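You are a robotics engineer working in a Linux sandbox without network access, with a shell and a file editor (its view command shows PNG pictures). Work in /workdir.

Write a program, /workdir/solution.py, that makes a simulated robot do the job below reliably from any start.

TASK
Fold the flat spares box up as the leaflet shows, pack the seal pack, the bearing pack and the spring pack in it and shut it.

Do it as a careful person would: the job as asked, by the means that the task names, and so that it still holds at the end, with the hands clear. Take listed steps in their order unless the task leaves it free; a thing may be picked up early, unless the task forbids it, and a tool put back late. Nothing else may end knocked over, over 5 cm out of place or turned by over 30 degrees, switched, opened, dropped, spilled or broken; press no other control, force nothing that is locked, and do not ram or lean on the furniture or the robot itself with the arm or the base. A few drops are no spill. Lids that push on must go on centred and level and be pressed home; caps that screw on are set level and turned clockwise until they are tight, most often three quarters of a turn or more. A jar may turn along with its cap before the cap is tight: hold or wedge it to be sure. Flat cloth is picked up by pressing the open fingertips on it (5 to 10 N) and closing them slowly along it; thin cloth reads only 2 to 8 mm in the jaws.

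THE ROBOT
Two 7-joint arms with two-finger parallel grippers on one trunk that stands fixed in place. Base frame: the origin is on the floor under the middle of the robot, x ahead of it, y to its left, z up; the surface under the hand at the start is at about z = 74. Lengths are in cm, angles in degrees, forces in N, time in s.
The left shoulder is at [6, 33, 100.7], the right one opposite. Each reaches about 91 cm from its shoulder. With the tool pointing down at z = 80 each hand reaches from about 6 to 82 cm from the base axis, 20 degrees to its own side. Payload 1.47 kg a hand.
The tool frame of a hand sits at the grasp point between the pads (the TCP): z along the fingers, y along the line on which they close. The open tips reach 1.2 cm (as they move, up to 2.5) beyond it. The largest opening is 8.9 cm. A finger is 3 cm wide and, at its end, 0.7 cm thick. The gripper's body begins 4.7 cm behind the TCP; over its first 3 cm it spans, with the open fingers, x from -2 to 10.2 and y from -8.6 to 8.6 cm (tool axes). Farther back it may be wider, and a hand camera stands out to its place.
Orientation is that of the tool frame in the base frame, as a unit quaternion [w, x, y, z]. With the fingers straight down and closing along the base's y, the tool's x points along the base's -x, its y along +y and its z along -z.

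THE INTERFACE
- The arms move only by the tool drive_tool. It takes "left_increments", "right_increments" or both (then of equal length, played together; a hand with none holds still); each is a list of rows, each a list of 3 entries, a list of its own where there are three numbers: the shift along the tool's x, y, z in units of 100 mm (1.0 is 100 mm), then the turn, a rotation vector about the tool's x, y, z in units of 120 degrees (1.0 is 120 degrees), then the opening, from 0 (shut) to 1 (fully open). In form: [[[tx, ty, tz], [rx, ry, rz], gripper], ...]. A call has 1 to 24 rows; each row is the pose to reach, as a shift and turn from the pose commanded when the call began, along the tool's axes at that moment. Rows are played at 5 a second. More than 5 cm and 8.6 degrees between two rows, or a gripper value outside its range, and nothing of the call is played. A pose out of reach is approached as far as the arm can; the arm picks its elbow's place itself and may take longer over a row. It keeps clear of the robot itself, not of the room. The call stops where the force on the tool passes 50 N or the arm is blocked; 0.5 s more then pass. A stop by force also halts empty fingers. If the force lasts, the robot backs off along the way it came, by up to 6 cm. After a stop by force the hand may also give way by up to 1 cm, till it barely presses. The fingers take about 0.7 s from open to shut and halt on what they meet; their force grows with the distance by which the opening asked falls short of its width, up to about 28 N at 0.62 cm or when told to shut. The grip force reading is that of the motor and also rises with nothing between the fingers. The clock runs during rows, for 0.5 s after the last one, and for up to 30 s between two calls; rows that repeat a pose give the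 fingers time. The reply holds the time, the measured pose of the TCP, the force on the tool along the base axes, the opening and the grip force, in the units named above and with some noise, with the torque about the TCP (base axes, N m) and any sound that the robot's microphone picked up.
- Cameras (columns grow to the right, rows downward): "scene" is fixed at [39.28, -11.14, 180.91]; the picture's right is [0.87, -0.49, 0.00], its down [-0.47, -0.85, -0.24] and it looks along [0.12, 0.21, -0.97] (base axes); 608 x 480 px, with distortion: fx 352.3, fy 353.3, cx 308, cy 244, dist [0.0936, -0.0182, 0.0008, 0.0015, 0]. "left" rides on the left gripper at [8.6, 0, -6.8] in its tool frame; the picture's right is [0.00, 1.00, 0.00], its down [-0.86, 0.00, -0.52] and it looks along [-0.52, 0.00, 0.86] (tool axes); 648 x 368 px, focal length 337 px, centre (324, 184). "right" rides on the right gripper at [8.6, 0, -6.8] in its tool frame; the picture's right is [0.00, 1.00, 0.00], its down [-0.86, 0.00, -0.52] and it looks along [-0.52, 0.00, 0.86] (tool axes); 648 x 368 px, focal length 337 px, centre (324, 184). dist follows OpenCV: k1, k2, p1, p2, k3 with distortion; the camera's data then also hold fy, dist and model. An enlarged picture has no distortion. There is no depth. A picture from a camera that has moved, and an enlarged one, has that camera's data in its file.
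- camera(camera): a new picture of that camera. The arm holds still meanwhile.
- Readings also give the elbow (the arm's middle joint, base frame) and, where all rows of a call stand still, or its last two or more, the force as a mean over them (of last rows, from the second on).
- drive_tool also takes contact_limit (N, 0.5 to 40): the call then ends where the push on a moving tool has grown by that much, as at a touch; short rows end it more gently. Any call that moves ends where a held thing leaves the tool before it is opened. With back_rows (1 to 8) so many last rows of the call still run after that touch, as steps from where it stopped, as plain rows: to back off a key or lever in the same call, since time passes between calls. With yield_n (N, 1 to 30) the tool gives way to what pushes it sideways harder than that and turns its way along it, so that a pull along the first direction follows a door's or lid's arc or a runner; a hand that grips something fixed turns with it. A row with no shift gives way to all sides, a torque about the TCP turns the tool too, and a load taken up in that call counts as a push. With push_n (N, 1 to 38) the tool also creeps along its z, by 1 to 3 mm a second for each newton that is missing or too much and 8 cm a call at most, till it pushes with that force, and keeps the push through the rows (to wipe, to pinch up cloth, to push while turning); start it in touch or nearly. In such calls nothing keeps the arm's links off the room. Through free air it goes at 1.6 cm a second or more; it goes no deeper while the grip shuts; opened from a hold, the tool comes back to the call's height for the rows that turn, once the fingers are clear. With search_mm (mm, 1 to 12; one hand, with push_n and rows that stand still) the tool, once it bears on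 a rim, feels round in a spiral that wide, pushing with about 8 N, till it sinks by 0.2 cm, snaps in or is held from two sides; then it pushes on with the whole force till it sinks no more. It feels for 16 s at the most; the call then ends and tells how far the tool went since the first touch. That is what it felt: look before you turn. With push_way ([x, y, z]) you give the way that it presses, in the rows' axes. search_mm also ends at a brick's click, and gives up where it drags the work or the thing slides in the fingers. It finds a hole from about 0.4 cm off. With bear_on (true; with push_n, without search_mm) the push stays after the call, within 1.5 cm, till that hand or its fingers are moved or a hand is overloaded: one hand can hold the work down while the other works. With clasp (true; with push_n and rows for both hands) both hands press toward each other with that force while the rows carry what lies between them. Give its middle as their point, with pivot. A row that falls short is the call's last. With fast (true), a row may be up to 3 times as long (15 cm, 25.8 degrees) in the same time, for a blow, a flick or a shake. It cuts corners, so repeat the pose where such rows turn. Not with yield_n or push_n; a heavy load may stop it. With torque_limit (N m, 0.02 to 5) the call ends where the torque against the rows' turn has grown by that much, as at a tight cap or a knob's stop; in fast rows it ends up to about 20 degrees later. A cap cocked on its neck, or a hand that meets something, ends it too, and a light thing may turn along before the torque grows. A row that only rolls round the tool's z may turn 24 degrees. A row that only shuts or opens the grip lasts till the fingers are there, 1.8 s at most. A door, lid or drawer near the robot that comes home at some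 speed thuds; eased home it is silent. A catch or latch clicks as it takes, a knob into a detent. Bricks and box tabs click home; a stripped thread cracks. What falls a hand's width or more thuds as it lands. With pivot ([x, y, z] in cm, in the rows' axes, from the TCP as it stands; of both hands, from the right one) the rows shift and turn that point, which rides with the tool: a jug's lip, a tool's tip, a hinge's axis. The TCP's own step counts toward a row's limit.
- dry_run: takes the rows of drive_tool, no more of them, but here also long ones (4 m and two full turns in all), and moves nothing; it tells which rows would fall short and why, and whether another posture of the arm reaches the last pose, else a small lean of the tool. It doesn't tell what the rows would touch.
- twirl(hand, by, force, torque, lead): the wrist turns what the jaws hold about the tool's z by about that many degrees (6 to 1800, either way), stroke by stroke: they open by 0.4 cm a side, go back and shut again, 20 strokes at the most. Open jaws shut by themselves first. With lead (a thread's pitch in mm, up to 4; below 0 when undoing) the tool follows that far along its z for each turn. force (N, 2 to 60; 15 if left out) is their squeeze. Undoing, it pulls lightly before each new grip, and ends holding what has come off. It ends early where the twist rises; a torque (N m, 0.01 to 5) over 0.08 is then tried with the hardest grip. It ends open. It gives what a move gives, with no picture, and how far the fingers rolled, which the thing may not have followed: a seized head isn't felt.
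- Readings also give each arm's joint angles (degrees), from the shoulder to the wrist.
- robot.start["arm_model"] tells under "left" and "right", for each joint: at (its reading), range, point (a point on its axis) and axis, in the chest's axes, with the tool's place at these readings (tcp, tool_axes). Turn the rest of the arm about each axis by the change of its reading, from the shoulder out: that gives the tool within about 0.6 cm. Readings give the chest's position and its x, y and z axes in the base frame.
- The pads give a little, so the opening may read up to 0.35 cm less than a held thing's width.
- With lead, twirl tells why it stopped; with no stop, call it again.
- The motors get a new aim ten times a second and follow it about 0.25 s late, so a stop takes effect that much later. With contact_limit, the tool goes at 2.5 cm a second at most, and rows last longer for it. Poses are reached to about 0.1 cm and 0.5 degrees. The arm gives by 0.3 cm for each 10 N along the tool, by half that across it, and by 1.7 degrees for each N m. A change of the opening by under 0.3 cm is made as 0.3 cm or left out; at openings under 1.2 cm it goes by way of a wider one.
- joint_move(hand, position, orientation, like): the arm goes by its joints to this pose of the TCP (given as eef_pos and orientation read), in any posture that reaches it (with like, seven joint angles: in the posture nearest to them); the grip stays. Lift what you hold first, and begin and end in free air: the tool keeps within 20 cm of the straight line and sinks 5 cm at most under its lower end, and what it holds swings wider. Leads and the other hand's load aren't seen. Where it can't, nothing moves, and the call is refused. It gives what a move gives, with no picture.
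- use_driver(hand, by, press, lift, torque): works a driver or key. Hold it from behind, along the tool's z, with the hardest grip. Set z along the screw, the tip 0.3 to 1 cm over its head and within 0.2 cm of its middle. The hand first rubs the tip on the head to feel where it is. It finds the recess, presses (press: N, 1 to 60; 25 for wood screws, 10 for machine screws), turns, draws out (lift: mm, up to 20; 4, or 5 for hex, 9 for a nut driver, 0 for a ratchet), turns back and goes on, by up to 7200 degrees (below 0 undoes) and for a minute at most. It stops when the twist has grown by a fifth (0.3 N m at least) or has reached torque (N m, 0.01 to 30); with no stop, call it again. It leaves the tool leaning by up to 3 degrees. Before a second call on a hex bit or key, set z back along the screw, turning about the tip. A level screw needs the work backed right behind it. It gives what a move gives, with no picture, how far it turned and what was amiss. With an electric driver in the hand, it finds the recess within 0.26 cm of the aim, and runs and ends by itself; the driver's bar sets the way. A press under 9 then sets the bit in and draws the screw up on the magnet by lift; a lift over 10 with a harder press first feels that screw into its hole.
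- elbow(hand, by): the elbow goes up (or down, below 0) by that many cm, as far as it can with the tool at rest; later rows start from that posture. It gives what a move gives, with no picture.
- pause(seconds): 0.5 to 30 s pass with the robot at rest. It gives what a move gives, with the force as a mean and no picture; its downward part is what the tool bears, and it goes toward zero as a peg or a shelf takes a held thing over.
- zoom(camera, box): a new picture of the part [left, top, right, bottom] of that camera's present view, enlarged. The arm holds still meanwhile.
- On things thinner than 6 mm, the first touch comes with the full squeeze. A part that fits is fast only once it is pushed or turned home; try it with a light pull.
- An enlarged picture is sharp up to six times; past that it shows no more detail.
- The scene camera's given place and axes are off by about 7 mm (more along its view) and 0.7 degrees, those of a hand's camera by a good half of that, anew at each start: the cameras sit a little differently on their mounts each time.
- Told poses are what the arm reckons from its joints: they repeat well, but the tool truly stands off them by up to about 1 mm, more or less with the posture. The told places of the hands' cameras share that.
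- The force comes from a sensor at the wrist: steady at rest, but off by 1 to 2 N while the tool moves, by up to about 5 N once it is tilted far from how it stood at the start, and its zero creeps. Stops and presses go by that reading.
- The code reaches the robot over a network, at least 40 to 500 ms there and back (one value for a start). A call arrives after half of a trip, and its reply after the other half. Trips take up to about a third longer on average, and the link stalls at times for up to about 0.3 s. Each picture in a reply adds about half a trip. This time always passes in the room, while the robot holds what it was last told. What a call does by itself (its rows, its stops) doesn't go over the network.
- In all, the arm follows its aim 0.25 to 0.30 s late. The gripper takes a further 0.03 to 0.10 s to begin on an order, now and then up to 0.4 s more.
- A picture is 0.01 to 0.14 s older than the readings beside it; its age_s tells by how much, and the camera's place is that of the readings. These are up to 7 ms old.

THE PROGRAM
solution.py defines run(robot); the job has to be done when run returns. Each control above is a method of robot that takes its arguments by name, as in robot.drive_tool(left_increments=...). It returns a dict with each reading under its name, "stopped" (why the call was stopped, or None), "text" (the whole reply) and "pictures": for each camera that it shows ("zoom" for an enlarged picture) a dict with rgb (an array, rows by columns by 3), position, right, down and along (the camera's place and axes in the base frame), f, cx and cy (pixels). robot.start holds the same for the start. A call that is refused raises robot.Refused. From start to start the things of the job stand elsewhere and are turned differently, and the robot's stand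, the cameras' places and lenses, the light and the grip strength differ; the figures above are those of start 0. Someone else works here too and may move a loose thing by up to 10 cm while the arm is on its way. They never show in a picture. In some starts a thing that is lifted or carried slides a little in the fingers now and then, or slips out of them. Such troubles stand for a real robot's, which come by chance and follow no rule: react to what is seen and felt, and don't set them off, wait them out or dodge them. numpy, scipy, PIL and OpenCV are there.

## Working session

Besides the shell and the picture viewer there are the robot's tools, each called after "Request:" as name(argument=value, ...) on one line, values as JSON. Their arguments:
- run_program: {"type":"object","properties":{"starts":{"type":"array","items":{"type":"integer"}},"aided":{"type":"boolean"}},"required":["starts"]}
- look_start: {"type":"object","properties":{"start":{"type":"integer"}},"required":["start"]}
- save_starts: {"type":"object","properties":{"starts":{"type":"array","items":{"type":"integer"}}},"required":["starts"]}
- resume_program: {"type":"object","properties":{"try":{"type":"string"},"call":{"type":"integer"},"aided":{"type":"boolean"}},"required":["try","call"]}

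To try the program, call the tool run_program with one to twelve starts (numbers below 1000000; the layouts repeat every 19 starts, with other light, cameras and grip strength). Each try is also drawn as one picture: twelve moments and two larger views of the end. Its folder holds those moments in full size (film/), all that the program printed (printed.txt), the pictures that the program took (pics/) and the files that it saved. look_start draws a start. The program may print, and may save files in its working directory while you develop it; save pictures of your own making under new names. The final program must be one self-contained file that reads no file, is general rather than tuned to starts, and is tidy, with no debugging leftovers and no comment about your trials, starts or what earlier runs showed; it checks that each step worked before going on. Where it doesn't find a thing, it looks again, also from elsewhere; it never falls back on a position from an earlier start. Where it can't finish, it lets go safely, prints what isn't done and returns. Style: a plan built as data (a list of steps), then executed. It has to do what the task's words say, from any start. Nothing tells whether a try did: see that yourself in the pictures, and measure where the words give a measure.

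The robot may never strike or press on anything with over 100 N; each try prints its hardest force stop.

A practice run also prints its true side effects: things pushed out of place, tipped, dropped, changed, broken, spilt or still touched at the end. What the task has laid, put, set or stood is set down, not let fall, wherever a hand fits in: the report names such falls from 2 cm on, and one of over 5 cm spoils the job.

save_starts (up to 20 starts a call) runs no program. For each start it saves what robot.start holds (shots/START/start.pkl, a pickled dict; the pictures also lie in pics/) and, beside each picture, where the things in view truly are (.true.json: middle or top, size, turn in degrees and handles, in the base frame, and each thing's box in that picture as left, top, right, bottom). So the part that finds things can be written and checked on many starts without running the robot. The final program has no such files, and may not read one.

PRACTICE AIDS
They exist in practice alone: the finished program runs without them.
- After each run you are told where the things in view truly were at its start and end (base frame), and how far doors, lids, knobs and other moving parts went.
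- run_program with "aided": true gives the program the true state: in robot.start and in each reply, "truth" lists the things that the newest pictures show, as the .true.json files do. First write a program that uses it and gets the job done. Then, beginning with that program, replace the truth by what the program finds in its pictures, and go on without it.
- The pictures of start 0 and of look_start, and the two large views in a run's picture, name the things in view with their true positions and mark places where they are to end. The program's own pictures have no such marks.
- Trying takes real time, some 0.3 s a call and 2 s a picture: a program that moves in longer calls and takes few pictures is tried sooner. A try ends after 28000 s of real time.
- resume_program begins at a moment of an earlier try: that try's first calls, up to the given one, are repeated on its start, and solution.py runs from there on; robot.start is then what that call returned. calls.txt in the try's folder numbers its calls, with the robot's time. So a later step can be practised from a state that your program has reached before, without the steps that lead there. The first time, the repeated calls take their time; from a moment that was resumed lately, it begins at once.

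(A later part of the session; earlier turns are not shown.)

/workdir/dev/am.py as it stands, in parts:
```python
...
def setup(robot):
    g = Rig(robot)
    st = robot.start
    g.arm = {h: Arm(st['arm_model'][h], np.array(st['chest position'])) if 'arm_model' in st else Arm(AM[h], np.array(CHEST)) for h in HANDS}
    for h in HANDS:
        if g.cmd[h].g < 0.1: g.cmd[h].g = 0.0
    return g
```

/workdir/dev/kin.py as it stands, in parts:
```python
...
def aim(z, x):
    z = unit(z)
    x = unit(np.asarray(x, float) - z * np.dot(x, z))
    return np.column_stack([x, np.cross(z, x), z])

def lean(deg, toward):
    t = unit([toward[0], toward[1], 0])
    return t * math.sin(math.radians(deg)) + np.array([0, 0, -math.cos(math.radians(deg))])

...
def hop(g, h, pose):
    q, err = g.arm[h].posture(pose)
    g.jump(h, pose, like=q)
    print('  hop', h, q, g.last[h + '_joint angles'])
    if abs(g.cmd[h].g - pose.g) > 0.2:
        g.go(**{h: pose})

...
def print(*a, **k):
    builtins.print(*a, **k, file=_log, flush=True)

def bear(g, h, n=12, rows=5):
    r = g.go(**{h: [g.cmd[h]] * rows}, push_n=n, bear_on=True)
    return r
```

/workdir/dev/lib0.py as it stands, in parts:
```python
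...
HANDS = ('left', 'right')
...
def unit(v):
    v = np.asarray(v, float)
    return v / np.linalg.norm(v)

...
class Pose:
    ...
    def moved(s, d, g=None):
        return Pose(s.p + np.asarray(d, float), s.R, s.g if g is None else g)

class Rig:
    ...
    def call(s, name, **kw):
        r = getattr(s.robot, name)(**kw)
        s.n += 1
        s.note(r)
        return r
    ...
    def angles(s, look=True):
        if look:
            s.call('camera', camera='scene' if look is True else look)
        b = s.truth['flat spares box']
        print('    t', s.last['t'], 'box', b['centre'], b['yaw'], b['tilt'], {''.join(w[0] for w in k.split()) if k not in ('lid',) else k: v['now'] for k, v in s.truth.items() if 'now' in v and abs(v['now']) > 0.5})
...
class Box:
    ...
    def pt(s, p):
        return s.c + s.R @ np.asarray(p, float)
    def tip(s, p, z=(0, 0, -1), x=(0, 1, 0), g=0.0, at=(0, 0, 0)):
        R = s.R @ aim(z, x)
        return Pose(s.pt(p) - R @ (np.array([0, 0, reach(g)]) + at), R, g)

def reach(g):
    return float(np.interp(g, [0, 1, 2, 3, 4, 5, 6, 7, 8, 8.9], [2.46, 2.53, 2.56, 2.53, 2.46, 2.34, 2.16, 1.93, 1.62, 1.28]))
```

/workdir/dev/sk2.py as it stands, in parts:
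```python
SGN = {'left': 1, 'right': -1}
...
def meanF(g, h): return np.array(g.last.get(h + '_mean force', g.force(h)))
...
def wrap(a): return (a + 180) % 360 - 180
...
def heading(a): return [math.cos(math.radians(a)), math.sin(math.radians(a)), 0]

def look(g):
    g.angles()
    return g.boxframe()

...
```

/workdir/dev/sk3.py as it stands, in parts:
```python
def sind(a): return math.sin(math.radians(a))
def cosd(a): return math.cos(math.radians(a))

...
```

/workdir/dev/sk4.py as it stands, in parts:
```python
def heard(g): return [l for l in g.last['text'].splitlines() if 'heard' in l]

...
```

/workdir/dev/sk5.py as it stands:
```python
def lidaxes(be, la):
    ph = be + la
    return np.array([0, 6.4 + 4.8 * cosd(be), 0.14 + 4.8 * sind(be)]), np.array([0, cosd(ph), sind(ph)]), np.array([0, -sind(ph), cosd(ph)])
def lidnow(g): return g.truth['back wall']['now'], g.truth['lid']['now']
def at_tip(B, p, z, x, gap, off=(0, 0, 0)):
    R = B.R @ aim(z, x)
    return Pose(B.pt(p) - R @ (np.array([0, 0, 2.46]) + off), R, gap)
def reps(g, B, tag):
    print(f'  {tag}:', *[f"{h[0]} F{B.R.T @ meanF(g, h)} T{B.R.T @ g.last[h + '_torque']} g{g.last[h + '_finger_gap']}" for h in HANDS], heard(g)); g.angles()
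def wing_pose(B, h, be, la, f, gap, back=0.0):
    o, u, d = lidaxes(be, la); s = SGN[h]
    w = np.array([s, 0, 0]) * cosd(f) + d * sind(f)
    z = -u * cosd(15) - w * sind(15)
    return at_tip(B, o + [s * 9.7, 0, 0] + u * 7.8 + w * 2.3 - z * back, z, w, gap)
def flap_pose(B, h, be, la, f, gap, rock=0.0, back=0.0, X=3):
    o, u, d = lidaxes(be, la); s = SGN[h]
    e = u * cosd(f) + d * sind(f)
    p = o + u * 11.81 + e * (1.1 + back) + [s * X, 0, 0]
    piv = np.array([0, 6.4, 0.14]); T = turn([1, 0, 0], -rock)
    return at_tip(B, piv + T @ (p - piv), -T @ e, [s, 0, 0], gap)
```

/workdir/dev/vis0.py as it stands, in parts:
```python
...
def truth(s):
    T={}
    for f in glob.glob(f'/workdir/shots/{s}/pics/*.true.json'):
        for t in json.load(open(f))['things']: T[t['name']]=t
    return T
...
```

View /tmp/m.png

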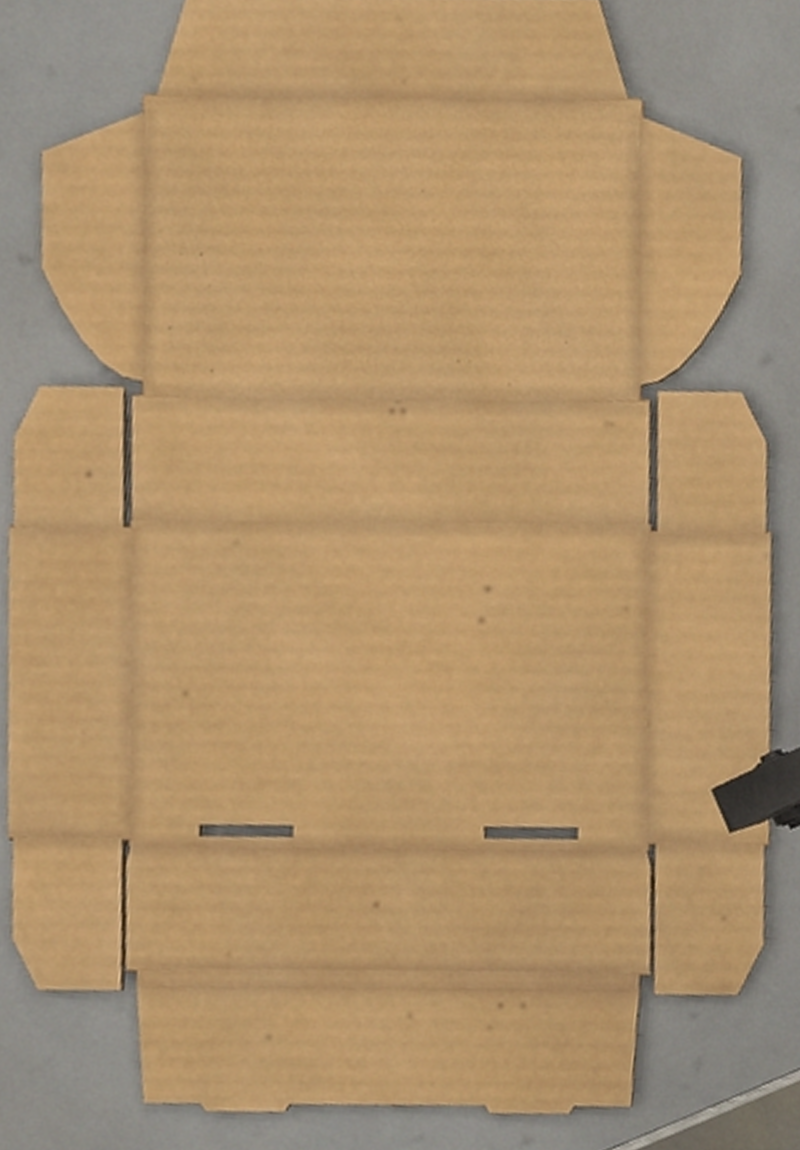

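```bash
cd /workdir/dev; cat >> sk6.py <<'E'

def corner_pose(B, h, be, la, wx, f, back=0.0, psi=12, dw=1.9, uw=8.0, Xf=7.3):
    o, u, d = lidaxes(be, la); s = SGN[h]; X = np.array([s, 0, 0.])
    z = d * cosd(psi) - u * sind(psi); v = u * cosd(psi) + d * sind(psi)
    Pw = o + X * wx + u * uw + d * dw
    H = o + u * 11.81 + (u * sind(f) - d * cosd(f)) * 0.14; e = u * cosd(f) + d * sind(f)
    r = ((Pw - H) @ z) / (e @ z)
    Pf = H + e * r + X * Xf
    c = unit(Pf - Pw); gap = np.linalg.norm(Pf - Pw)
    w = np.cross(c, z); w = w * np.sign(w @ X)
    R = B.R @ aim(z, w)
    return Pose(B.pt((Pf + Pw) / 2 + w * 1.5 - z * back) - R[:, 2] * reach(gap), R, gap)

def pack_in(g, h, name, to, yaw_to):
    for k in range(4):
        g.angles(); t = g.truth[name]; w = t['size'][0]
        if np.linalg.norm(np.array(t['centre'][:2]) - to[:2]) < 2: return
        a = t['yaw'] + 90
        a = wrap(2 * (a - SGN[h] * 30)) / 2 + SGN[h] * 30
        P = lambda c, z, a, gap: Pose([c[0], c[1], 74 + z + 2.45], aim([0, 0, -1], heading(a)), gap)
        c = t['centre']
        hop(g, h, P(c, 22, a, w + 2.5))
        g.go(**{h: [P(c, 3, a, w + 2.5)]}); g.call('pause', seconds=1); f0 = meanF(g, h)
        g.go(**{h: [P(c, 0.35, a, w + 2.5)]})
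        g.go(**{h: [P(c, 0.35, a, w - 0.3)] * 3}); w -= 0.3
        g.go(**{h: [P(c, 3, a, w)]}); g.call('pause', seconds=1); print(name, 'weight', meanF(g, h) - f0)
        r = g.go(**{h: [P(c, 9, a, w), P(to, 9, yaw_to, w), P(to, 1.3, yaw_to, w), P(to, 0.63, yaw_to, w)]})
        if r['stopped']:
            g.go(**{h: g.cmd[h].moved([0, 0, 12])}); g.go(**{h: P((50, 30 * SGN[h]), 22, a, w)}); continue
        g.go(**{h: [P(to, 0.63, yaw_to, w + 1.0)] * 3 + [P(to, 12, yaw_to, w + 1.0), P((52, 28 * SGN[h]), 20, a, w)]})
E
cat > e27.py <<'E'
def run(robot):
    g = setup(robot)
    B = look(g); be, la = lidnow(g); h = 'left'
    def rep(t):
        print(f'  {t}:', *[f"{h[0]} F{(B.R.T @ meanF(g, h)).round(1)}" for h in HANDS], heard(g)); g.angles()
    def go(**k):
        r = g.go(**k)
        assert not r['stopped'] and 'out of reach' not in r['text']
    F = lambda f, gap=0, back=0: flap_pose(B, h, be, la, f, gap, 0, back)
    go(left=[F(0, 5, 6), F(0, 5)]); go(left=[F(0)] * 4); rep('grip')
    for fs in ((10, 20, 30, 40), (50, 60, 70, 80), (90, 98)):
        go(left=[F(f) for f in fs + fs[-1:] * 2]); rep(fs[-1])
    g.call('pause', seconds=10)
    go(left=[F(f) for f in (85, 70, 58, 58)]); go(left=[F(58, 2)] * 3); go(left=F(58, 2, 6)); rep('off')
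    go(left=B.tip([24, 4, 22], x=[1, 0, 0]))
    B = look(g)
    pack_in(g, 'left', 'seal pack', B.pt([5.4, 0.6, 0]), 0)
    pack_in(g, 'right', 'bearing pack', B.pt([0.2, 0.6, 0]), -90)
    pack_in(g, 'right', 'spring pack', B.pt([-5.8, 0.6, 0]), 0)
    g.call('pause', seconds=0.5); print('calls', g.n)
    close(g)

def close(g):
    B = look(g); be, la = lidnow(g)
    def rep(t):
        print(f'  {t}:', *[f"{h[0]} F{(B.R.T @ meanF(g, h)).round(1)}" for h in HANDS], heard(g)); g.angles()
    def go(**k):
        r = g.go(**k)
        assert not r['stopped'] and 'out of reach' not in r['text']
    K = lambda up: B.tip([-1, -6.5, 5.07 + up], z=lean(20, [0, 1, 0]), x=[0, -1, 0])
    go(right=[B.tip([-18, -6, 14], x=[-1, -1, 0]), K(6), K(0.3)]); bear(g, 'right', 8, rows=6); rep('held')
    T = lambda Y, z, ln: B.tip([3.5, Y, z], z=lean(ln, [0, -1, 0]), x=[1, 0, 0])
    go(left=[B.tip([20, 20, 20], x=[1, 0, 0]), T(19, 18, 35), T(18, 12.3, 35)])
    for a in ((14, 12.5, 35), (10, 13.5, 30), (6, 14.2, 20), (2, 14.5, 10), (-1.6, 14.5, 0)):
        go(left=[T(*a)] * 3, step=1.5); rep(a)
    go(right=[K(3), K(3).moved(B.R @ [-18, -2, 2])]); rep('released')
    V = lambda h, *a, **k: corner_pose(B, h, *a, **k)
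    go(right=[V('right', 88, 38, 12.2, 60, back=4).moved(B.R @ [-5, 0, 0]), V('right', 88, 38, 12.2, 60, back=3)]); rep('near'); print(g.last['right_joint angles'])
    go(right=[V('right', 88, 38, 12.2, 66)] * 3, step=1); rep('right on')
    go(left=[g.cmd['left'].moved([0, 0, 3])] * 3, step=1); rep('left off')
    go(left=[V('left', 88, 38, 12.2, 60, back=6), V('left', 88, 38, 12.2, 60, back=3)]); print(g.last['left_joint angles'])
    go(left=[V('left', 88, 38, 12.2, 66)] * 3, step=1); rep('left on')
    g.call('pause', seconds=0.5); print('calls', g.n)
    for a in ((88, 38, 11.0, 68), (88, 38, 10.3, 72), (88, 38, 9.7, 75), (88, 38, 9.4, 75), (91, 40, 9.3, 75), (93, 44, 9.3, 75), (93, 50, 9.3, 75), (93, 57, 9.3, 80), (93, 63, 9.3, 90)):
        go(**{h: [V(h, *a)] * 3 for h in HANDS}, step=0.7); rep(a)
    g.call('camera', camera='left'); g.call('pause', seconds=0.5); print('calls', g.n)
E
./mk.sh lib0.py kin.py am.py sk2.py sk3.py sk4.py sk5.py sk6.py e27.py
```

```text
(no output)
```

Request:
resume_program(try="038_start16", call=269, aided=true)

```text
start 16: the program crashed; ended at 568 s after 86 calls; force stops 0; side effects: sb box flap is still touched; sb box right dust is still touched; sb box left dust is still touched; picture: runs/043_start16/film.png
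truly, at the start (base frame, cm): flat spares box middle [51.6, 16.2, 74.1], turned 82.0 degrees; seal pack middle [42.5, 41.0, 74.9], turned -66.0 degrees; flat spares box inside top [51.5, 16.2, 74.3], turned 82.0 degrees; bearing pack middle [46.4, -3.4, 74.9], turned 140.0 degrees; spring pack middle [44.4, -21.2, 74.9], turned -146.0 degrees; flat spares box left side middle [50.0, 3.7, 74.1], turned to 0.0 degrees (shut 90.0, open 0.0); flat spares box left back ear middle [41.3, 4.9, 74.1], turned to 0.0 degrees (shut 90.0, open 0.0); flat spares box left front ear middle [58.9, 2.6, 74.1], turned to -0.0 degrees (shut 90.0, open 0.0); flat spares box left lid wing middle [32.9, 7.1, 74.1], turned to 0.0 degrees (shut 90.0, open 0.0); flat spares box right lid wing middle [35.9, 29.9, 74.1], turned to 0.0 degrees (shut 90.0, open 0.0); flat spares box right back ear middle [44.6, 29.8, 74.1], turned to 0.0 degrees (shut 90.0, open 0.0); flat spares box lid middle [34.7, 18.5, 74.1], turned to -0.0 degrees (shut 90.0, open 0.0); flat spares box back wall middle [42.9, 17.4, 74.1], turned to -0.0 degrees (shut 90.0, open 0.0); flat spares box lid flap middle [26.9, 19.5, 74.1], turned to -0.0 degrees (shut 90.0, open 0.0); flat spares box front wall middle [60.4, 15.0, 74.1], turned to -0.0 degrees (shut 90.0, open 0.0); flat spares box right side middle [53.3, 28.6, 74.1], turned to 0.0 degrees (shut 90.0, open 0.0)
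truly, at the end (base frame, cm): flat spares box middle [54.1, -4.0, 74.2], turned 89.0 degrees; flat spares box inside top [54.0, -4.0, 74.3], turned 89.0 degrees; bearing pack middle [53.5, -3.7, 75.2], turned -1.0 degrees; spring pack middle [53.5, -9.8, 75.2], turned -91.0 degrees; flat spares box left lid wing middle [52.2, -14.3, 82.5], turned to 70.6 degrees (shut 90.0, open 0.0); flat spares box right lid wing middle [52.4, 6.3, 82.6], turned to 68.2 degrees (shut 90.0, open 0.0); flat spares box lid flap middle [56.5, -4.1, 87.1], turned to 74.8 degrees (shut 90.0, open 0.0); flat spares box left side middle [54.0, -14.1, 76.6], turned to 91.6 degrees (shut 90.0, open 0.0); flat spares box right side middle [54.3, 6.1, 76.6], turned to 90.1 degrees (shut 90.0, open 0.0); flat spares box lid middle [50.9, -4.0, 83.4], turned to 48.6 degrees (shut 90.0, open 0.0); flat spares box left back ear middle [48.3, -11.4, 76.5], turned to 98.3 degrees (shut 90.0, open 0.0); flat spares box right back ear middle [48.3, 3.5, 76.5], turned to 93.5 degrees (shut 90.0, open 0.0); flat spares box wall top middle [60.2, -4.1, 79.0], turned to 80.8 degrees (shut 90.0, open 0.0); flat spares box inner wall middle [59.8, -4.1, 76.7], turned to 98.2 degrees (shut 90.0, open 0.0); flat spares box front wall middle [60.6, -4.1, 76.6], turned to 89.5 degrees (shut 90.0, open 0.0); flat spares box back wall middle [47.4, -4.0, 76.5], turned to 81.7 degrees (shut 90.0, open 0.0)
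truly, parts that move: flat spares box left side turns from 90 (shut) to 0 (open) degrees: 0 at the start, 0 to 91.6 on the way, 91.6 at the end; flat spares box left back ear turns from 90 (shut) to 0 (open) degrees: 0 at the start, 0 to 98.6 on the way, 98.3 at the end; flat spares box left front ear turns from 90 (shut) to 0 (open) degrees: -0 at the start, -0 to -0 on the way, -0 at the end; flat spares box left lid wing turns from 90 (shut) to 0 (open) degrees: 0 at the start, 0 to 70.6 on the way, 70.6 at the end; flat spares box right lid wing turns from 90 (shut) to 0 (open) degrees: 0 at the start, 0 to 68.4 on the way, 68.2 at the end; flat spares box right back ear turns from 90 (shut) to 0 (open) degrees: 0 at the start, 0 to 93.8 on the way, 93.5 at the end; flat spares box lid turns from 90 (shut) to 0 (open) degrees: -0 at the start, -0 to 52.6 on the way, 48.6 at the end; flat spares box back wall turns from 90 (shut) to 0 (open) degrees: -0 at the start, -0 to 83.6 on the way, 81.7 at the end
Traceback (most recent call last):
  File "solution.py", line 653, in run
    close(g)
    ~~~~~^^^
  File "solution.py", line 677, in close
    go(**{h: [V(h, *a)] * 3 for h in HANDS}, step=0.7); rep(a)
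    ~~^^^^^^^^^^^^^^^^^^^^^^^^^^^^^^^^^^^^^^^^^^^^^^^^
  File "solution.py", line 661, in go
    assert not r['stopped'] and 'out of reach' not in r['text']
           ^^^^^^^^^^^^^^^^^^^^^^^^^^^^^^^^^^^^^^^^^^^^^^^^^^^^
AssertionError
```

```bash
cd /workdir; dev/lg2 | sed -E 's/(rbe|lbe): [0-9.]+,? ?//g' | grep -v hop | awk '/^ t /{sub(/^ t [0-9.]+ /,""); printf "%s | %s\n", p, $0; p=""; next}{if(p!="")print p; p=$0}END{print p}'
```

```text
runs/043_start16 | box [54.0, -4.0, 74.2] 90.0 0 {rlw: 50.1, llw: 49.6, lf: 1.3, lid: 17.7, bw: 44.0, }
 grip: l F[-0.4 0.9 0.8] r F[-0.2 0.1 -0.2] [] | box [54.1, -4.0, 74.2] 90.0 0 {rlw: 50.1, llw: 49.6, lf: 0.9, lid: 17.3, bw: 43.7, }
 40: l F[1.1 0.6 2.9] r F[-0.2 0.2 -0.1] [] | box [53.5, -4.1, 74.3] 90.0 1 {rlw: 50.1, llw: 49.6, lf: 35.3, lid: 28.6, bw: 38.2, }
 80: l F[1.8 0.3 3.3] r F[-0.3 0.3 -0.1] [] | box [53.2, -4.1, 74.2] 90.0 0 {rlw: 50.1, llw: 49.6, lf: 75.0, lid: 29.4, bw: 37.7, }
 98: l F[ 1.8 -0.3 2.3] r F[-0.3 0.3 -0.2] [] | box [53.4, -4.2, 74.2] 90.0 0 {rlw: 50.1, llw: 49.6, lf: 94.7, lid: 25.8, bw: 39.1, }
 off: l F[ 1.4 -0.5 0.3] r F[-0.2 0.1 -0.2] [] | box [54.0, -4.1, 74.1] 90.0 0 {rlw: 50.1, llw: 49.6, lf: 55.4, lid: 17.7, bw: 41.7, }
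 | box [54.0, -4.1, 74.1] 90.0 0 {rlw: 50.1, llw: 49.6, lf: 55.4, lid: 17.7, bw: 41.7, }
 | box [54.0, -4.1, 74.1] 90.0 0 {rlw: 50.1, llw: 49.6, lf: 55.4, lid: 17.7, bw: 41.7, }
seal pack weight [-0.04 0.26 -0.42] | box [54.0, -4.1, 74.1] 90.0 0 {rlw: 50.1, llw: 49.6, lf: 55.4, lid: 17.7, bw: 41.7, }
 | box [54.0, -4.1, 74.1] 90.0 0 {rlw: 50.1, llw: 49.6, lf: 55.4, lid: 17.7, bw: 41.7, }
bearing pack weight [ 0.17 -0.05 -1.19] | box [54.0, -4.1, 74.1] 90.0 0 {rlw: 50.1, llw: 49.6, lf: 55.4, lid: 17.7, bw: 41.7, }
 | box [54.0, -4.1, 74.1] 90.0 0 {rlw: 50.1, llw: 49.6, lf: 55.4, lid: 17.7, bw: 41.7, }
spring pack weight [-0.01 0.09 -0.63] | box [54.0, -4.1, 74.1] 90.0 0 {rlw: 50.1, llw: 49.6, lf: 55.4, lid: 17.6, bw: 41.7, }
calls 54 | box [54.0, -4.1, 74.1] 90.0 0 {rlw: 50.1, llw: 49.6, lf: 55.4, lid: 17.6, bw: 41.7, }
 held: l F[ 0.4 -0.1 0.6] r F[-0.5 -1.1 5.3] [] | box [54.0, -4.1, 74.1] 90.0 0 {rlw: 50.1, llw: 49.6, lf: 55.4, lid: 17.6, bw: 41.7, }
 (14, 12.5, 35): l F[1. 3.8 7.3] r F[-0.5 -2. 7.8] [] | box [54.0, -4.1, 74.1] 90.0 0 {rlw: 50.1, llw: 49.6, lf: 55.4, lid: 41.9, bw: 33.1, }
 (10, 13.5, 30): l F[0. 1.4 5.8] r F[-0.7 -1.7 7.9] [] | box [54.0, -4.1, 74.1] 90.0 0 {rlw: 50.1, llw: 49.6, lf: 55.4, lid: 52.6, bw: 41.2, }
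 (6, 14.2, 20): l F[-0.2 0.2 3. ] r F[-0.7 -1.8 7.9] [] | box [54.0, -4.1, 74.1] 90.0 0 {rlw: 50.1, llw: 49.6, lf: 55.4, lid: 49.8, bw: 58.8, }
 (2, 14.5, 10): l F[0.1 0.5 0.8] r F[-0.7 -1.8 7.9] [] | box [54.0, -4.1, 74.1] 90.0 0 {rlw: 50.1, llw: 49.6, lf: 55.4, lid: 41.3, bw: 79.4, }
 (-1.6, 14.5, 0): l F[0.5 0.2 1.4] r F[-0.7 -1.7 8. ] [] | box [54.0, -4.1, 74.1] 90.0 0 {rlw: 50.1, llw: 49.6, lf: 55.4, lid: 41.9, bw: 83.6, }
 released: l F[0.3 0.1 1. ] r F[-0.1 -0.2 0.2] [] | box [54.0, -4.1, 74.1] 90.0 0 {rlw: 50.1, llw: 49.6, lf: 55.4, lid: 43.2, bw: 82.6, }
 near: l F[0.2 0.2 1.3] r F[-0.8 -0.1 -0.4] [] | box [54.0, -4.1, 74.1] 90.0 0 {rlw: 50.1, llw: 49.6, lf: 55.4, lid: 43.7, bw: 81.9, }
[2.3, 0.5, 16.0, 139.0, -88.6, 12.0, 152.5]
 right on: l F[ 0.4 -0.1 0.6] r F[-1.6 -0.4 0.5] [] | box [54.0, -4.1, 74.1] 90.0 0 {rlw: 50.1, llw: 49.6, lf: 61.2, lid: 49.2, bw: 83.0, }
 left off: l F[ 0.6 -0.1 0.4] r F[-1.6 -0.2 0.6] [] | box [54.0, -4.1, 74.1] 90.0 0 {rlw: 50.1, llw: 49.6, lf: 61.2, lid: 49.2, bw: 83.0, }
[-70.3, -23.4, 99.7, 138.4, -26.6, 2.6, 114.2]
 left on: l F[-0.9 0.8 0.7] r F[-0.9 -0. 0.4] [] | box [54.0, -4.1, 74.1] 90.0 0 {rlw: 50.1, llw: 49.6, lf: 61.3, lid: 49.3, bw: 82.9, }
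calls 81
 (88, 38, 11.0, 68): l F[-0.7 0.9 0.7] r F[-2.2 -0.3 0.4] [] | box [54.0, -4.1, 74.1] 90.0 0 {rlw: 50.1, llw: 51.4, lf: 64.2, lid: 49.5, bw: 82.4, }
 (88, 38, 10.3, 72): l F[2.1 0.3 1.6] r F[-4.9 -0.4 1.7] [] | box [54.0, -4.1, 74.1] 89.0 0 {rlw: 63.1, llw: 64.5, lf: 70.4, lid: 49.4, bw: 82.0, }
 stopped: stopped in row 3 (right hand): the held thing left the tool; the comma []
```

```bash
cd /workdir/dev; cat > lg3 <<'E'
#!/bin/bash
/workdir/dev/lg2 | sed -E 's/(rbe|lbe): [0-9.]+,? ?//g' | grep -v hop | awk '/^ t /{sub(/^ t [0-9.]+ /,""); printf "%s | %s\n", p, $0; p=""; next}{if(p!="")print p; p=$0}END{print p}' | sed 's/ \[\] |/ |/'
E
chmod +x lg3
cat >> sk6.py <<'E'

def tools(g, B):
    def rep(t):
        print(f'  {t}:', *[f"{h[0]} F{(B.R.T @ meanF(g, h)).round(1)}" for h in HANDS], heard(g)); g.angles()
    def go(**k):
        for _ in range(3):
            r = g.go(**k)
            if not (r['stopped'] and 'left the tool' in r['stopped']): break
            k = {a: (v[-1:] * 3 if a in HANDS and isinstance(v, list) else v) for a, v in k.items()}
        assert not r['stopped'] and 'out of reach' not in r['text']
    return rep, go
E
cat > e28.py <<'E'
def run(robot):
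    g = setup(robot)
    B = look(g); be, la = lidnow(g)
    rep, go = tools(g, B)
    K = lambda up: B.tip([-1, -6.5, 5.07 + up], z=lean(20, [0, 1, 0]), x=[0, -1, 0])
    go(right=[B.tip([-18, -6, 14], x=[-1, -1, 0]), K(6), K(0.3)]); bear(g, 'right', 8, rows=6); rep('held')
    T = lambda Y, z, ln: B.tip([3.5, Y, z], z=lean(ln, [0, -1, 0]), x=[1, 0, 0])
    go(left=[B.tip([20, 20, 20], x=[1, 0, 0]), T(20, 17, 45), T(17, 10.5, 45)])
    for a in ((12.5, 11.5, 45), (9.5, 12.8, 38), (6, 13.8, 25), (2, 14.5, 10), (-1.6, 14.5, 0)):
        go(left=[T(*a)] * 3, step=1.5); rep(a)
    go(right=[K(3), K(3).moved(B.R @ [-18, -2, 2])]); rep('released')
    V = lambda h, *a, **k: corner_pose(B, h, *a, **{**dict(psi=3, dw=2.5), **k})
    go(right=[V('right', 83, 43, 13, 60, back=4).moved(B.R @ [-5, 0, 0]), V('right', 83, 43, 13, 60, back=3)]); rep('near'); print(g.last['right_joint angles'])
    go(right=[V('right', 83, 43, 13, 63)] * 3, step=1); rep('right on')
    go(left=[g.cmd['left'].moved([0, 0, 3])] * 3, step=1); rep('left off')
    go(left=[V('left', 83, 43, 13, 60, back=6), V('left', 83, 43, 13, 60, back=3)]); print(g.last['left_joint angles'])
    go(left=[V('left', 83, 43, 13, 63)] * 3, step=1); rep('left on')
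    g.call('pause', seconds=0.5); print('calls', g.n)
    for a in ((83, 43, 11.3, 62), (83, 43, 10.5, 60), (83, 43, 9.8, 60), (83, 43, 9.4, 60), (83, 43, 9.1, 60), (92, 38, 9.1, 60), (94, 42, 9.1, 60), (94, 49, 9.1, 60), (94, 56, 9.1, 62)):
        go(**{h: [V(h, *a)] * 3 for h in HANDS}, step=0.7); rep(a)
    g.call('camera', camera='left'); g.call('pause', seconds=0.5); print('calls', g.n)
    go(**{h: [V(h, 94, 56, 10.4, 62)] * 3 for h in HANDS}, step=0.4); rep('unclamped')
    go(**{h: [V(h, 94, 56, 10.4, 62, back=2)] * 3 for h in HANDS}, step=0.3); rep('back')
    go(**{h: [V(h, 94, 56, 10.4, 62, back=5)] * 3 for h in HANDS}, step=0.5); rep('back')
    g.call('pause', seconds=10); rep('later')
    g.call('pause', seconds=0.5); print('calls', g.n)
E
./mk.sh lib0.py kin.py am.py sk2.py sk3.py sk4.py sk5.py sk6.py e28.py; sed -n '321,325p' ../runs/043_start16/calls.txt
```

```text
321 528.0 s drive_tool
322 528.1 s camera
323 529.2 s pause
324 529.3 s camera
325 533.7 s drive_tool
```

Request:
resume_program(try="043_start16", call=323, aided=true)

```text
start 16: the program crashed; ended at 536 s after 1 calls; force stops 0; side effects: none; picture: runs/044_start16/film.png
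truly, at the start (base frame, cm): flat spares box middle [51.6, 16.2, 74.1], turned 82.0 degrees; seal pack middle [42.5, 41.0, 74.9], turned -66.0 degrees; flat spares box inside top [51.5, 16.2, 74.3], turned 82.0 degrees; bearing pack middle [46.4, -3.4, 74.9], turned 140.0 degrees; spring pack middle [44.4, -21.2, 74.9], turned -146.0 degrees; flat spares box left side middle [50.0, 3.7, 74.1], turned to 0.0 degrees (shut 90.0, open 0.0); flat spares box left back ear middle [41.3, 4.9, 74.1], turned to 0.0 degrees (shut 90.0, open 0.0); flat spares box left front ear middle [58.9, 2.6, 74.1], turned to -0.0 degrees (shut 90.0, open 0.0); flat spares box left lid wing middle [32.9, 7.1, 74.1], turned to 0.0 degrees (shut 90.0, open 0.0); flat spares box right lid wing middle [35.9, 29.9, 74.1], turned to 0.0 degrees (shut 90.0, open 0.0); flat spares box right back ear middle [44.6, 29.8, 74.1], turned to 0.0 degrees (shut 90.0, open 0.0); flat spares box lid middle [34.7, 18.5, 74.1], turned to -0.0 degrees (shut 90.0, open 0.0); flat spares box back wall middle [42.9, 17.4, 74.1], turned to -0.0 degrees (shut 90.0, open 0.0); flat spares box lid flap middle [26.9, 19.5, 74.1], turned to -0.0 degrees (shut 90.0, open 0.0); flat spares box front wall middle [60.4, 15.0, 74.1], turned to -0.0 degrees (shut 90.0, open 0.0); flat spares box right side middle [53.3, 28.6, 74.1], turned to 0.0 degrees (shut 90.0, open 0.0)
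truly, at the end (base frame, cm): flat spares box middle [54.0, -4.1, 74.1], turned 90.0 degrees; seal pack middle [53.4, 1.3, 75.2], turned -90.0 degrees; flat spares box inside top [53.8, -4.1, 74.3], turned 90.0 degrees; bearing pack middle [53.4, -3.8, 75.2], turned 0.0 degrees; spring pack middle [53.5, -9.9, 75.2], turned -90.0 degrees; flat spares box left lid wing middle [42.0, -15.0, 83.4], turned to 49.6 degrees (shut 90.0, open 0.0); flat spares box left side middle [54.0, -14.3, 76.6], turned to 90.2 degrees (shut 90.0, open 0.0); flat spares box left back ear middle [48.3, -11.6, 76.5], turned to 98.3 degrees (shut 90.0, open 0.0); flat spares box right lid wing middle [42.0, 6.7, 83.4], turned to 50.1 degrees (shut 90.0, open 0.0); flat spares box lid flap middle [38.8, -4.1, 89.3], turned to 55.4 degrees (shut 90.0, open 0.0); flat spares box right side middle [54.0, 6.1, 76.6], turned to 88.7 degrees (shut 90.0, open 0.0); flat spares box lid middle [41.0, -4.1, 82.4], turned to 17.6 degrees (shut 90.0, open 0.0); flat spares box wall top middle [60.1, -4.1, 79.0], turned to 80.8 degrees (shut 90.0, open 0.0); flat spares box right back ear middle [48.1, 3.4, 76.6], turned to 93.5 degrees (shut 90.0, open 0.0); flat spares box inner wall middle [59.7, -4.1, 76.7], turned to 98.2 degrees (shut 90.0, open 0.0); flat spares box front wall middle [60.4, -4.1, 76.6], turned to 89.5 degrees (shut 90.0, open 0.0)
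truly, parts that move: flat spares box left side turns from 90 (shut) to 0 (open) degrees: 0 at the start, 0 to 90.2 on the way, 90.2 at the end; flat spares box left back ear turns from 90 (shut) to 0 (open) degrees: 0 at the start, 0 to 98.6 on the way, 98.3 at the end; flat spares box left front ear turns from 90 (shut) to 0 (open) degrees: -0 at the start, -0 to -0 on the way, -0 at the end; flat spares box left lid wing turns from 90 (shut) to 0 (open) degrees: 0 at the start, 0 to 49.6 on the way, 49.6 at the end; flat spares box right lid wing turns from 90 (shut) to 0 (open) degrees: 0 at the start, 0 to 50.1 on the way, 50.1 at the end; flat spares box right back ear turns from 90 (shut) to 0 (open) degrees: 0 at the start, 0 to 93.8 on the way, 93.5 at the end; flat spares box lid turns from 90 (shut) to 0 (open) degrees: -0 at the start, -0 to 29.4 on the way, 17.6 at the end; flat spares box back wall turns from 90 (shut) to 0 (open) degrees: -0 at the start, -0 to 44 on the way, 41.7 at the end
Traceback (most recent call last):
  File "solution.py", line 646, in run
    B = look(g); be, la = lidnow(g)
                          ~~~~~~^^^
  File "solution.py", line 554, in lidnow
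    def lidnow(g): return g.truth['back wall']['now'], g.truth['lid']['now']
                          ~~~~~~~^^^^^^^^^^^^^
KeyError: 'back wall'
```

```bash
cd /workdir; dev/lg3
```

```text
runs/044_start16 | box [54.0, -4.1, 74.1] 90.0 0 {llw: 49.6, rlw: 50.1, lf: 55.4, lid: 17.6, }
```

```bash
cd /workdir/dev; sed -i 's/B = look(g); be, la = lidnow(g)$/B = look(g)/' e28.py; head -4 e28.py; ./mk.sh lib0.py kin.py am.py sk2.py sk3.py sk4.py sk5.py sk6.py e28.py
```

```text
def run(robot):
    g = setup(robot)
    B = look(g)
    rep, go = tools(g, B)
```

Request:
resume_program(try="043_start16", call=323, aided=true)

```text
start 16: the program ran to its end; ended at 607 s after 56 calls; force stops 0; side effects: sb box right dust is still touched; sb box left dust is still touched; picture: runs/045_start16/film.png
truly, at the start (base frame, cm): flat spares box middle [51.6, 16.2, 74.1], turned 82.0 degrees; seal pack middle [42.5, 41.0, 74.9], turned -66.0 degrees; flat spares box inside top [51.5, 16.2, 74.3], turned 82.0 degrees; bearing pack middle [46.4, -3.4, 74.9], turned 140.0 degrees; spring pack middle [44.4, -21.2, 74.9], turned -146.0 degrees; flat spares box left side middle [50.0, 3.7, 74.1], turned to 0.0 degrees (shut 90.0, open 0.0); flat spares box left back ear middle [41.3, 4.9, 74.1], turned to 0.0 degrees (shut 90.0, open 0.0); flat spares box left front ear middle [58.9, 2.6, 74.1], turned to -0.0 degrees (shut 90.0, open 0.0); flat spares box left lid wing middle [32.9, 7.1, 74.1], turned to 0.0 degrees (shut 90.0, open 0.0); flat spares box right lid wing middle [35.9, 29.9, 74.1], turned to 0.0 degrees (shut 90.0, open 0.0); flat spares box right back ear middle [44.6, 29.8, 74.1], turned to 0.0 degrees (shut 90.0, open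 0.0); flat spares box lid middle [34.7, 18.5, 74.1], turned to -0.0 degrees (shut 90.0, open 0.0); flat spares box back wall middle [42.9, 17.4, 74.1], turned to -0.0 degrees (shut 90.0, open 0.0); flat spares box lid flap middle [26.9, 19.5, 74.1], turned to -0.0 degrees (shut 90.0, open 0.0); flat spares box front wall middle [60.4, 15.0, 74.1], turned to -0.0 degrees (shut 90.0, open 0.0); flat spares box right side middle [53.3, 28.6, 74.1], turned to 0.0 degrees (shut 90.0, open 0.0)
truly, at the end (base frame, cm): flat spares box middle [57.3, -5.0, 74.1], turned 83.0 degrees; seal pack middle [57.7, 0.4, 75.2], turned -96.0 degrees; flat spares box inside top [57.1, -5.0, 74.3], turned 83.0 degrees; bearing pack middle [57.1, -4.7, 75.2], turned -6.0 degrees; spring pack middle [56.4, -10.8, 75.2], turned -96.0 degrees; flat spares box right lid wing middle [53.5, 6.1, 84.5], turned to 56.1 degrees (shut 90.0, open 0.0); flat spares box left lid wing middle [51.5, -14.2, 84.5], turned to 88.1 degrees (shut 90.0, open 0.0); flat spares box lid flap middle [54.0, -4.7, 90.7], turned to 65.8 degrees (shut 90.0, open 0.0); flat spares box left side middle [56.1, -15.1, 76.6], turned to 91.6 degrees (shut 90.0, open 0.0); flat spares box lid middle [50.8, -4.3, 84.6], turned to 27.6 degrees (shut 90.0, open 0.0); flat spares box right side middle [58.4, 5.0, 76.6], turned to 91.5 degrees (shut 90.0, open 0.0); flat spares box right back ear middle [52.2, 3.0, 76.5], turned to 93.4 degrees (shut 90.0, open 0.0); flat spares box wall top middle [63.3, -5.7, 79.0], turned to 80.8 degrees (shut 90.0, open 0.0); flat spares box inner wall middle [62.9, -5.7, 76.7], turned to 98.2 degrees (shut 90.0, open 0.0); flat spares box back wall middle [50.2, -4.2, 76.5], turned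 to 74.4 degrees (shut 90.0, open 0.0); flat spares box front wall middle [63.7, -5.8, 76.6], turned to 89.5 degrees (shut 90.0, open 0.0)
truly, parts that move: flat spares box left side turns from 90 (shut) to 0 (open) degrees: 0 at the start, 0 to 91.7 on the way, 91.6 at the end; flat spares box left back ear turns from 90 (shut) to 0 (open) degrees: 0 at the start, 0 to 98.3 on the way, 98.2 at the end; flat spares box left front ear turns from 90 (shut) to 0 (open) degrees: -0 at the start, -0 to -0 on the way, -0 at the end; flat spares box left lid wing turns from 90 (shut) to 0 (open) degrees: 0 at the start, 0 to 105.6 on the way, 88.1 at the end; flat spares box right lid wing turns from 90 (shut) to 0 (open) degrees: 0 at the start, 0 to 81.9 on the way, 56.1 at the end; flat spares box right back ear turns from 90 (shut) to 0 (open) degrees: 0 at the start, 0 to 93.5 on the way, 93.4 at the end; flat spares box lid turns from 90 (shut) to 0 (open) degrees: -0 at the start, -0 to 49 on the way, 27.6 at the end; flat spares box back wall turns from 90 (shut) to 0 (open) degrees: -0 at the start, -0 to 90.5 on the way, 74.4 at the end
```

```bash
cd /workdir; dev/lg3
```

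```text
runs/045_start16 | box [54.0, -4.1, 74.1] 90.0 0 {llw: 49.6, rlw: 50.1, lf: 55.4, lid: 17.6, }
 held: l F[ 0.4 -0.1 0.6] r F[-0.3 -0.7 5.6] | box [54.0, -4.1, 74.1] 90.0 0 {llw: 49.6, rlw: 50.1, lf: 55.4, lid: 17.6, bw: 41.7}
 (12.5, 11.5, 45): l F[-0.9 1.1 0.7] r F[ 0.1 -1.1 8.4] | box [54.0, -4.1, 74.1] 90.0 0 {llw: 49.6, rlw: 50.1, lf: 55.3, lid: 18.7, bw: 53.9}
 (9.5, 12.8, 38): l F[-0.6 1.1 0.5] r F[ 0. -1. 8.4] | box [54.0, -4.1, 74.1] 90.0 0 {llw: 49.6, rlw: 50.1, lf: 55.3, lid: 21.9, bw: 65.1}
 (6, 13.8, 25): l F[-0.6 0.9 0.7] r F[-0. -1. 8.4] | box [54.0, -4.1, 74.1] 90.0 0 {llw: 49.6, rlw: 50.1, lf: 55.3, lid: 26.0, bw: 77.1}
 (2, 14.5, 10): l F[0.2 0.7 0.8] r F[ 0.1 -1.1 8.4] | box [54.0, -4.1, 74.1] 90.0 0 {llw: 49.6, rlw: 50.1, lf: 55.3, lid: 29.5, bw: 88.1}
 (-1.6, 14.5, 0): l F[ 0.9 -0.1 1.8] r F[ 0.1 -1.1 8.4] | box [54.0, -4.1, 74.1] 90.0 0 {llw: 49.6, rlw: 50.1, lf: 55.3, lid: 35.5, bw: 90.5}
 released: l F[0.8 0. 1.8] r F[ 0. -0.2 0.5] | box [54.0, -4.1, 74.1] 90.0 0 {llw: 49.6, rlw: 50.1, lf: 55.3, lid: 35.6, bw: 90.5}
 near: l F[-0.2 -0.4 2.1] r F[-0.9 -0.1 -0.5] | box [54.0, -4.1, 74.1] 90.0 0 {llw: 49.6, rlw: 50.1, lf: 55.3, lid: 35.8, bw: 90.5}
[-70.2, -37.9, 90.8, 153.8, -25.4, -23.8, 109.2]
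 right on: l F[ 0.4 -0. 0.6] r F[-1.6 -0.4 0.8] | box [54.0, -4.1, 74.1] 90.0 0 {llw: 49.6, rlw: 50.1, lf: 55.6, lid: 43.7, bw: 90.5}
 left off: l F[ 0.6 -0.1 0.6] r F[-1.9 -1.2 1.8] | box [54.0, -4.1, 74.1] 90.0 0 {llw: 49.6, rlw: 50.1, lf: 55.8, lid: 44.0, bw: 90.4}
[-65.3, -39.0, 94.2, 143.8, -29.9, -11.1, 121.2]
 left on: l F[-1.1 1. 0.7] r F[-1.4 -0.7 1.2] | box [54.0, -4.1, 74.1] 90.0 0 {llw: 49.6, rlw: 50.1, lf: 56.1, lid: 45.0, bw: 90.4}
calls 27
 (83, 43, 11.3, 62): l F[-0.9 1. 0.6] r F[-1.8 -0.2 0.4] | box [53.8, -4.2, 74.1] 89.0 0 {llw: 49.6, rlw: 50.1, lf: 56.1, lid: 44.2, bw: 90.4}
 (83, 43, 10.5, 60): l F[0.7 0.7 1.3] r F[-3.2 -0.8 1.3] | box [53.9, -4.0, 74.1] 89.0 0 {llw: 60.9, rlw: 50.9, lf: 56.9, lid: 43.3, bw: 90.4}
 (83, 43, 9.8, 60): l F[6. 0.5 2.4] r F[-9.7 0.1 3.4] | box [53.9, -4.0, 74.1] 89.0 0 {llw: 64.2, rlw: 61.3, lf: 57.3, lid: 43.2, bw: 90.4}
 (83, 43, 9.4, 60): l F[10.3 1.8 4. ] r F[-12.9 -0.6 4.1] | box [54.0, -4.0, 74.1] 88.0 0 {llw: 66.9, rlw: 65.1, lf: 58.2, lid: 42.7, bw: 90.4}
 (83, 43, 9.1, 60): l F[13.8 1.7 6. ] r F[-16.3 -0. 5.7] | box [54.0, -4.0, 74.1] 88.0 0 {llw: 69.5, rlw: 69.6, lf: 58.6, lid: 42.3, bw: 90.4}
 (92, 38, 9.1, 60): l F[14.9 3.4 7.6] r F[-16.2 4.3 9. ] | box [55.1, -4.0, 74.1] 88.0 0 {llw: 73.1, rlw: 72.1, lf: 75.0, lid: 42.1, bw: 90.4}
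 (94, 42, 9.1, 60): l F[16.6 3.4 6.4] r F[-17.9 2.7 9. ] | box [56.0, -4.0, 74.1] 88.0 0 {llw: 78.5, rlw: 77.1, lf: 94.4, lid: 41.6, bw: 90.4}
 (94, 49, 9.1, 60): l F[18.4 2.3 5.7] r F[-19.4 3.9 10.8] | box [56.7, -4.1, 74.1] 88.0 0 {llw: 81.8, rlw: 79.2, lf: 104.9, lid: 41.5, bw: 90.4}
 (94, 56, 9.1, 62): l F[20.8 2.6 7. ] r F[-19.5 3.7 11.3] | box [57.2, -4.1, 74.1] 88.0 0 {llw: 89.1, rlw: 81.2, lf: 118.3, lid: 41.4, bw: 90.4}
calls 47
 unclamped: l F[ 3.9 -0.4 1. ] r F[-4.6 -0.2 2. ] | box [56.7, -5.3, 74.1] 84.0 0 {llw: 94.9, rlw: 55.2, lf: 99.9, lid: 49.0, bw: 90.4}
 back: l F[ 3.3 -0.1 -0.5] r F[-4.6 0.2 -0. ] | box [55.8, -5.2, 74.8] 84.0 5 {llw: 93.0, rlw: 52.5, lf: 100.7, lid: 43.2, bw: 90.4}
 back: l F[1.1 0.8 0.4] r F[-2.2 0.5 -0.8] | box [57.2, -5.0, 74.1] 83.0 0 {llw: 88.0, rlw: 56.0, lf: 65.8, lid: 27.6, bw: 74.5}
 later: l F[0.6 0.7 0.6] r F[-2.2 0.4 -0.7] | box [57.3, -5.0, 74.1] 83.0 0 {llw: 88.1, rlw: 56.1, lf: 65.8, lid: 27.6, bw: 74.4}
calls 56
```

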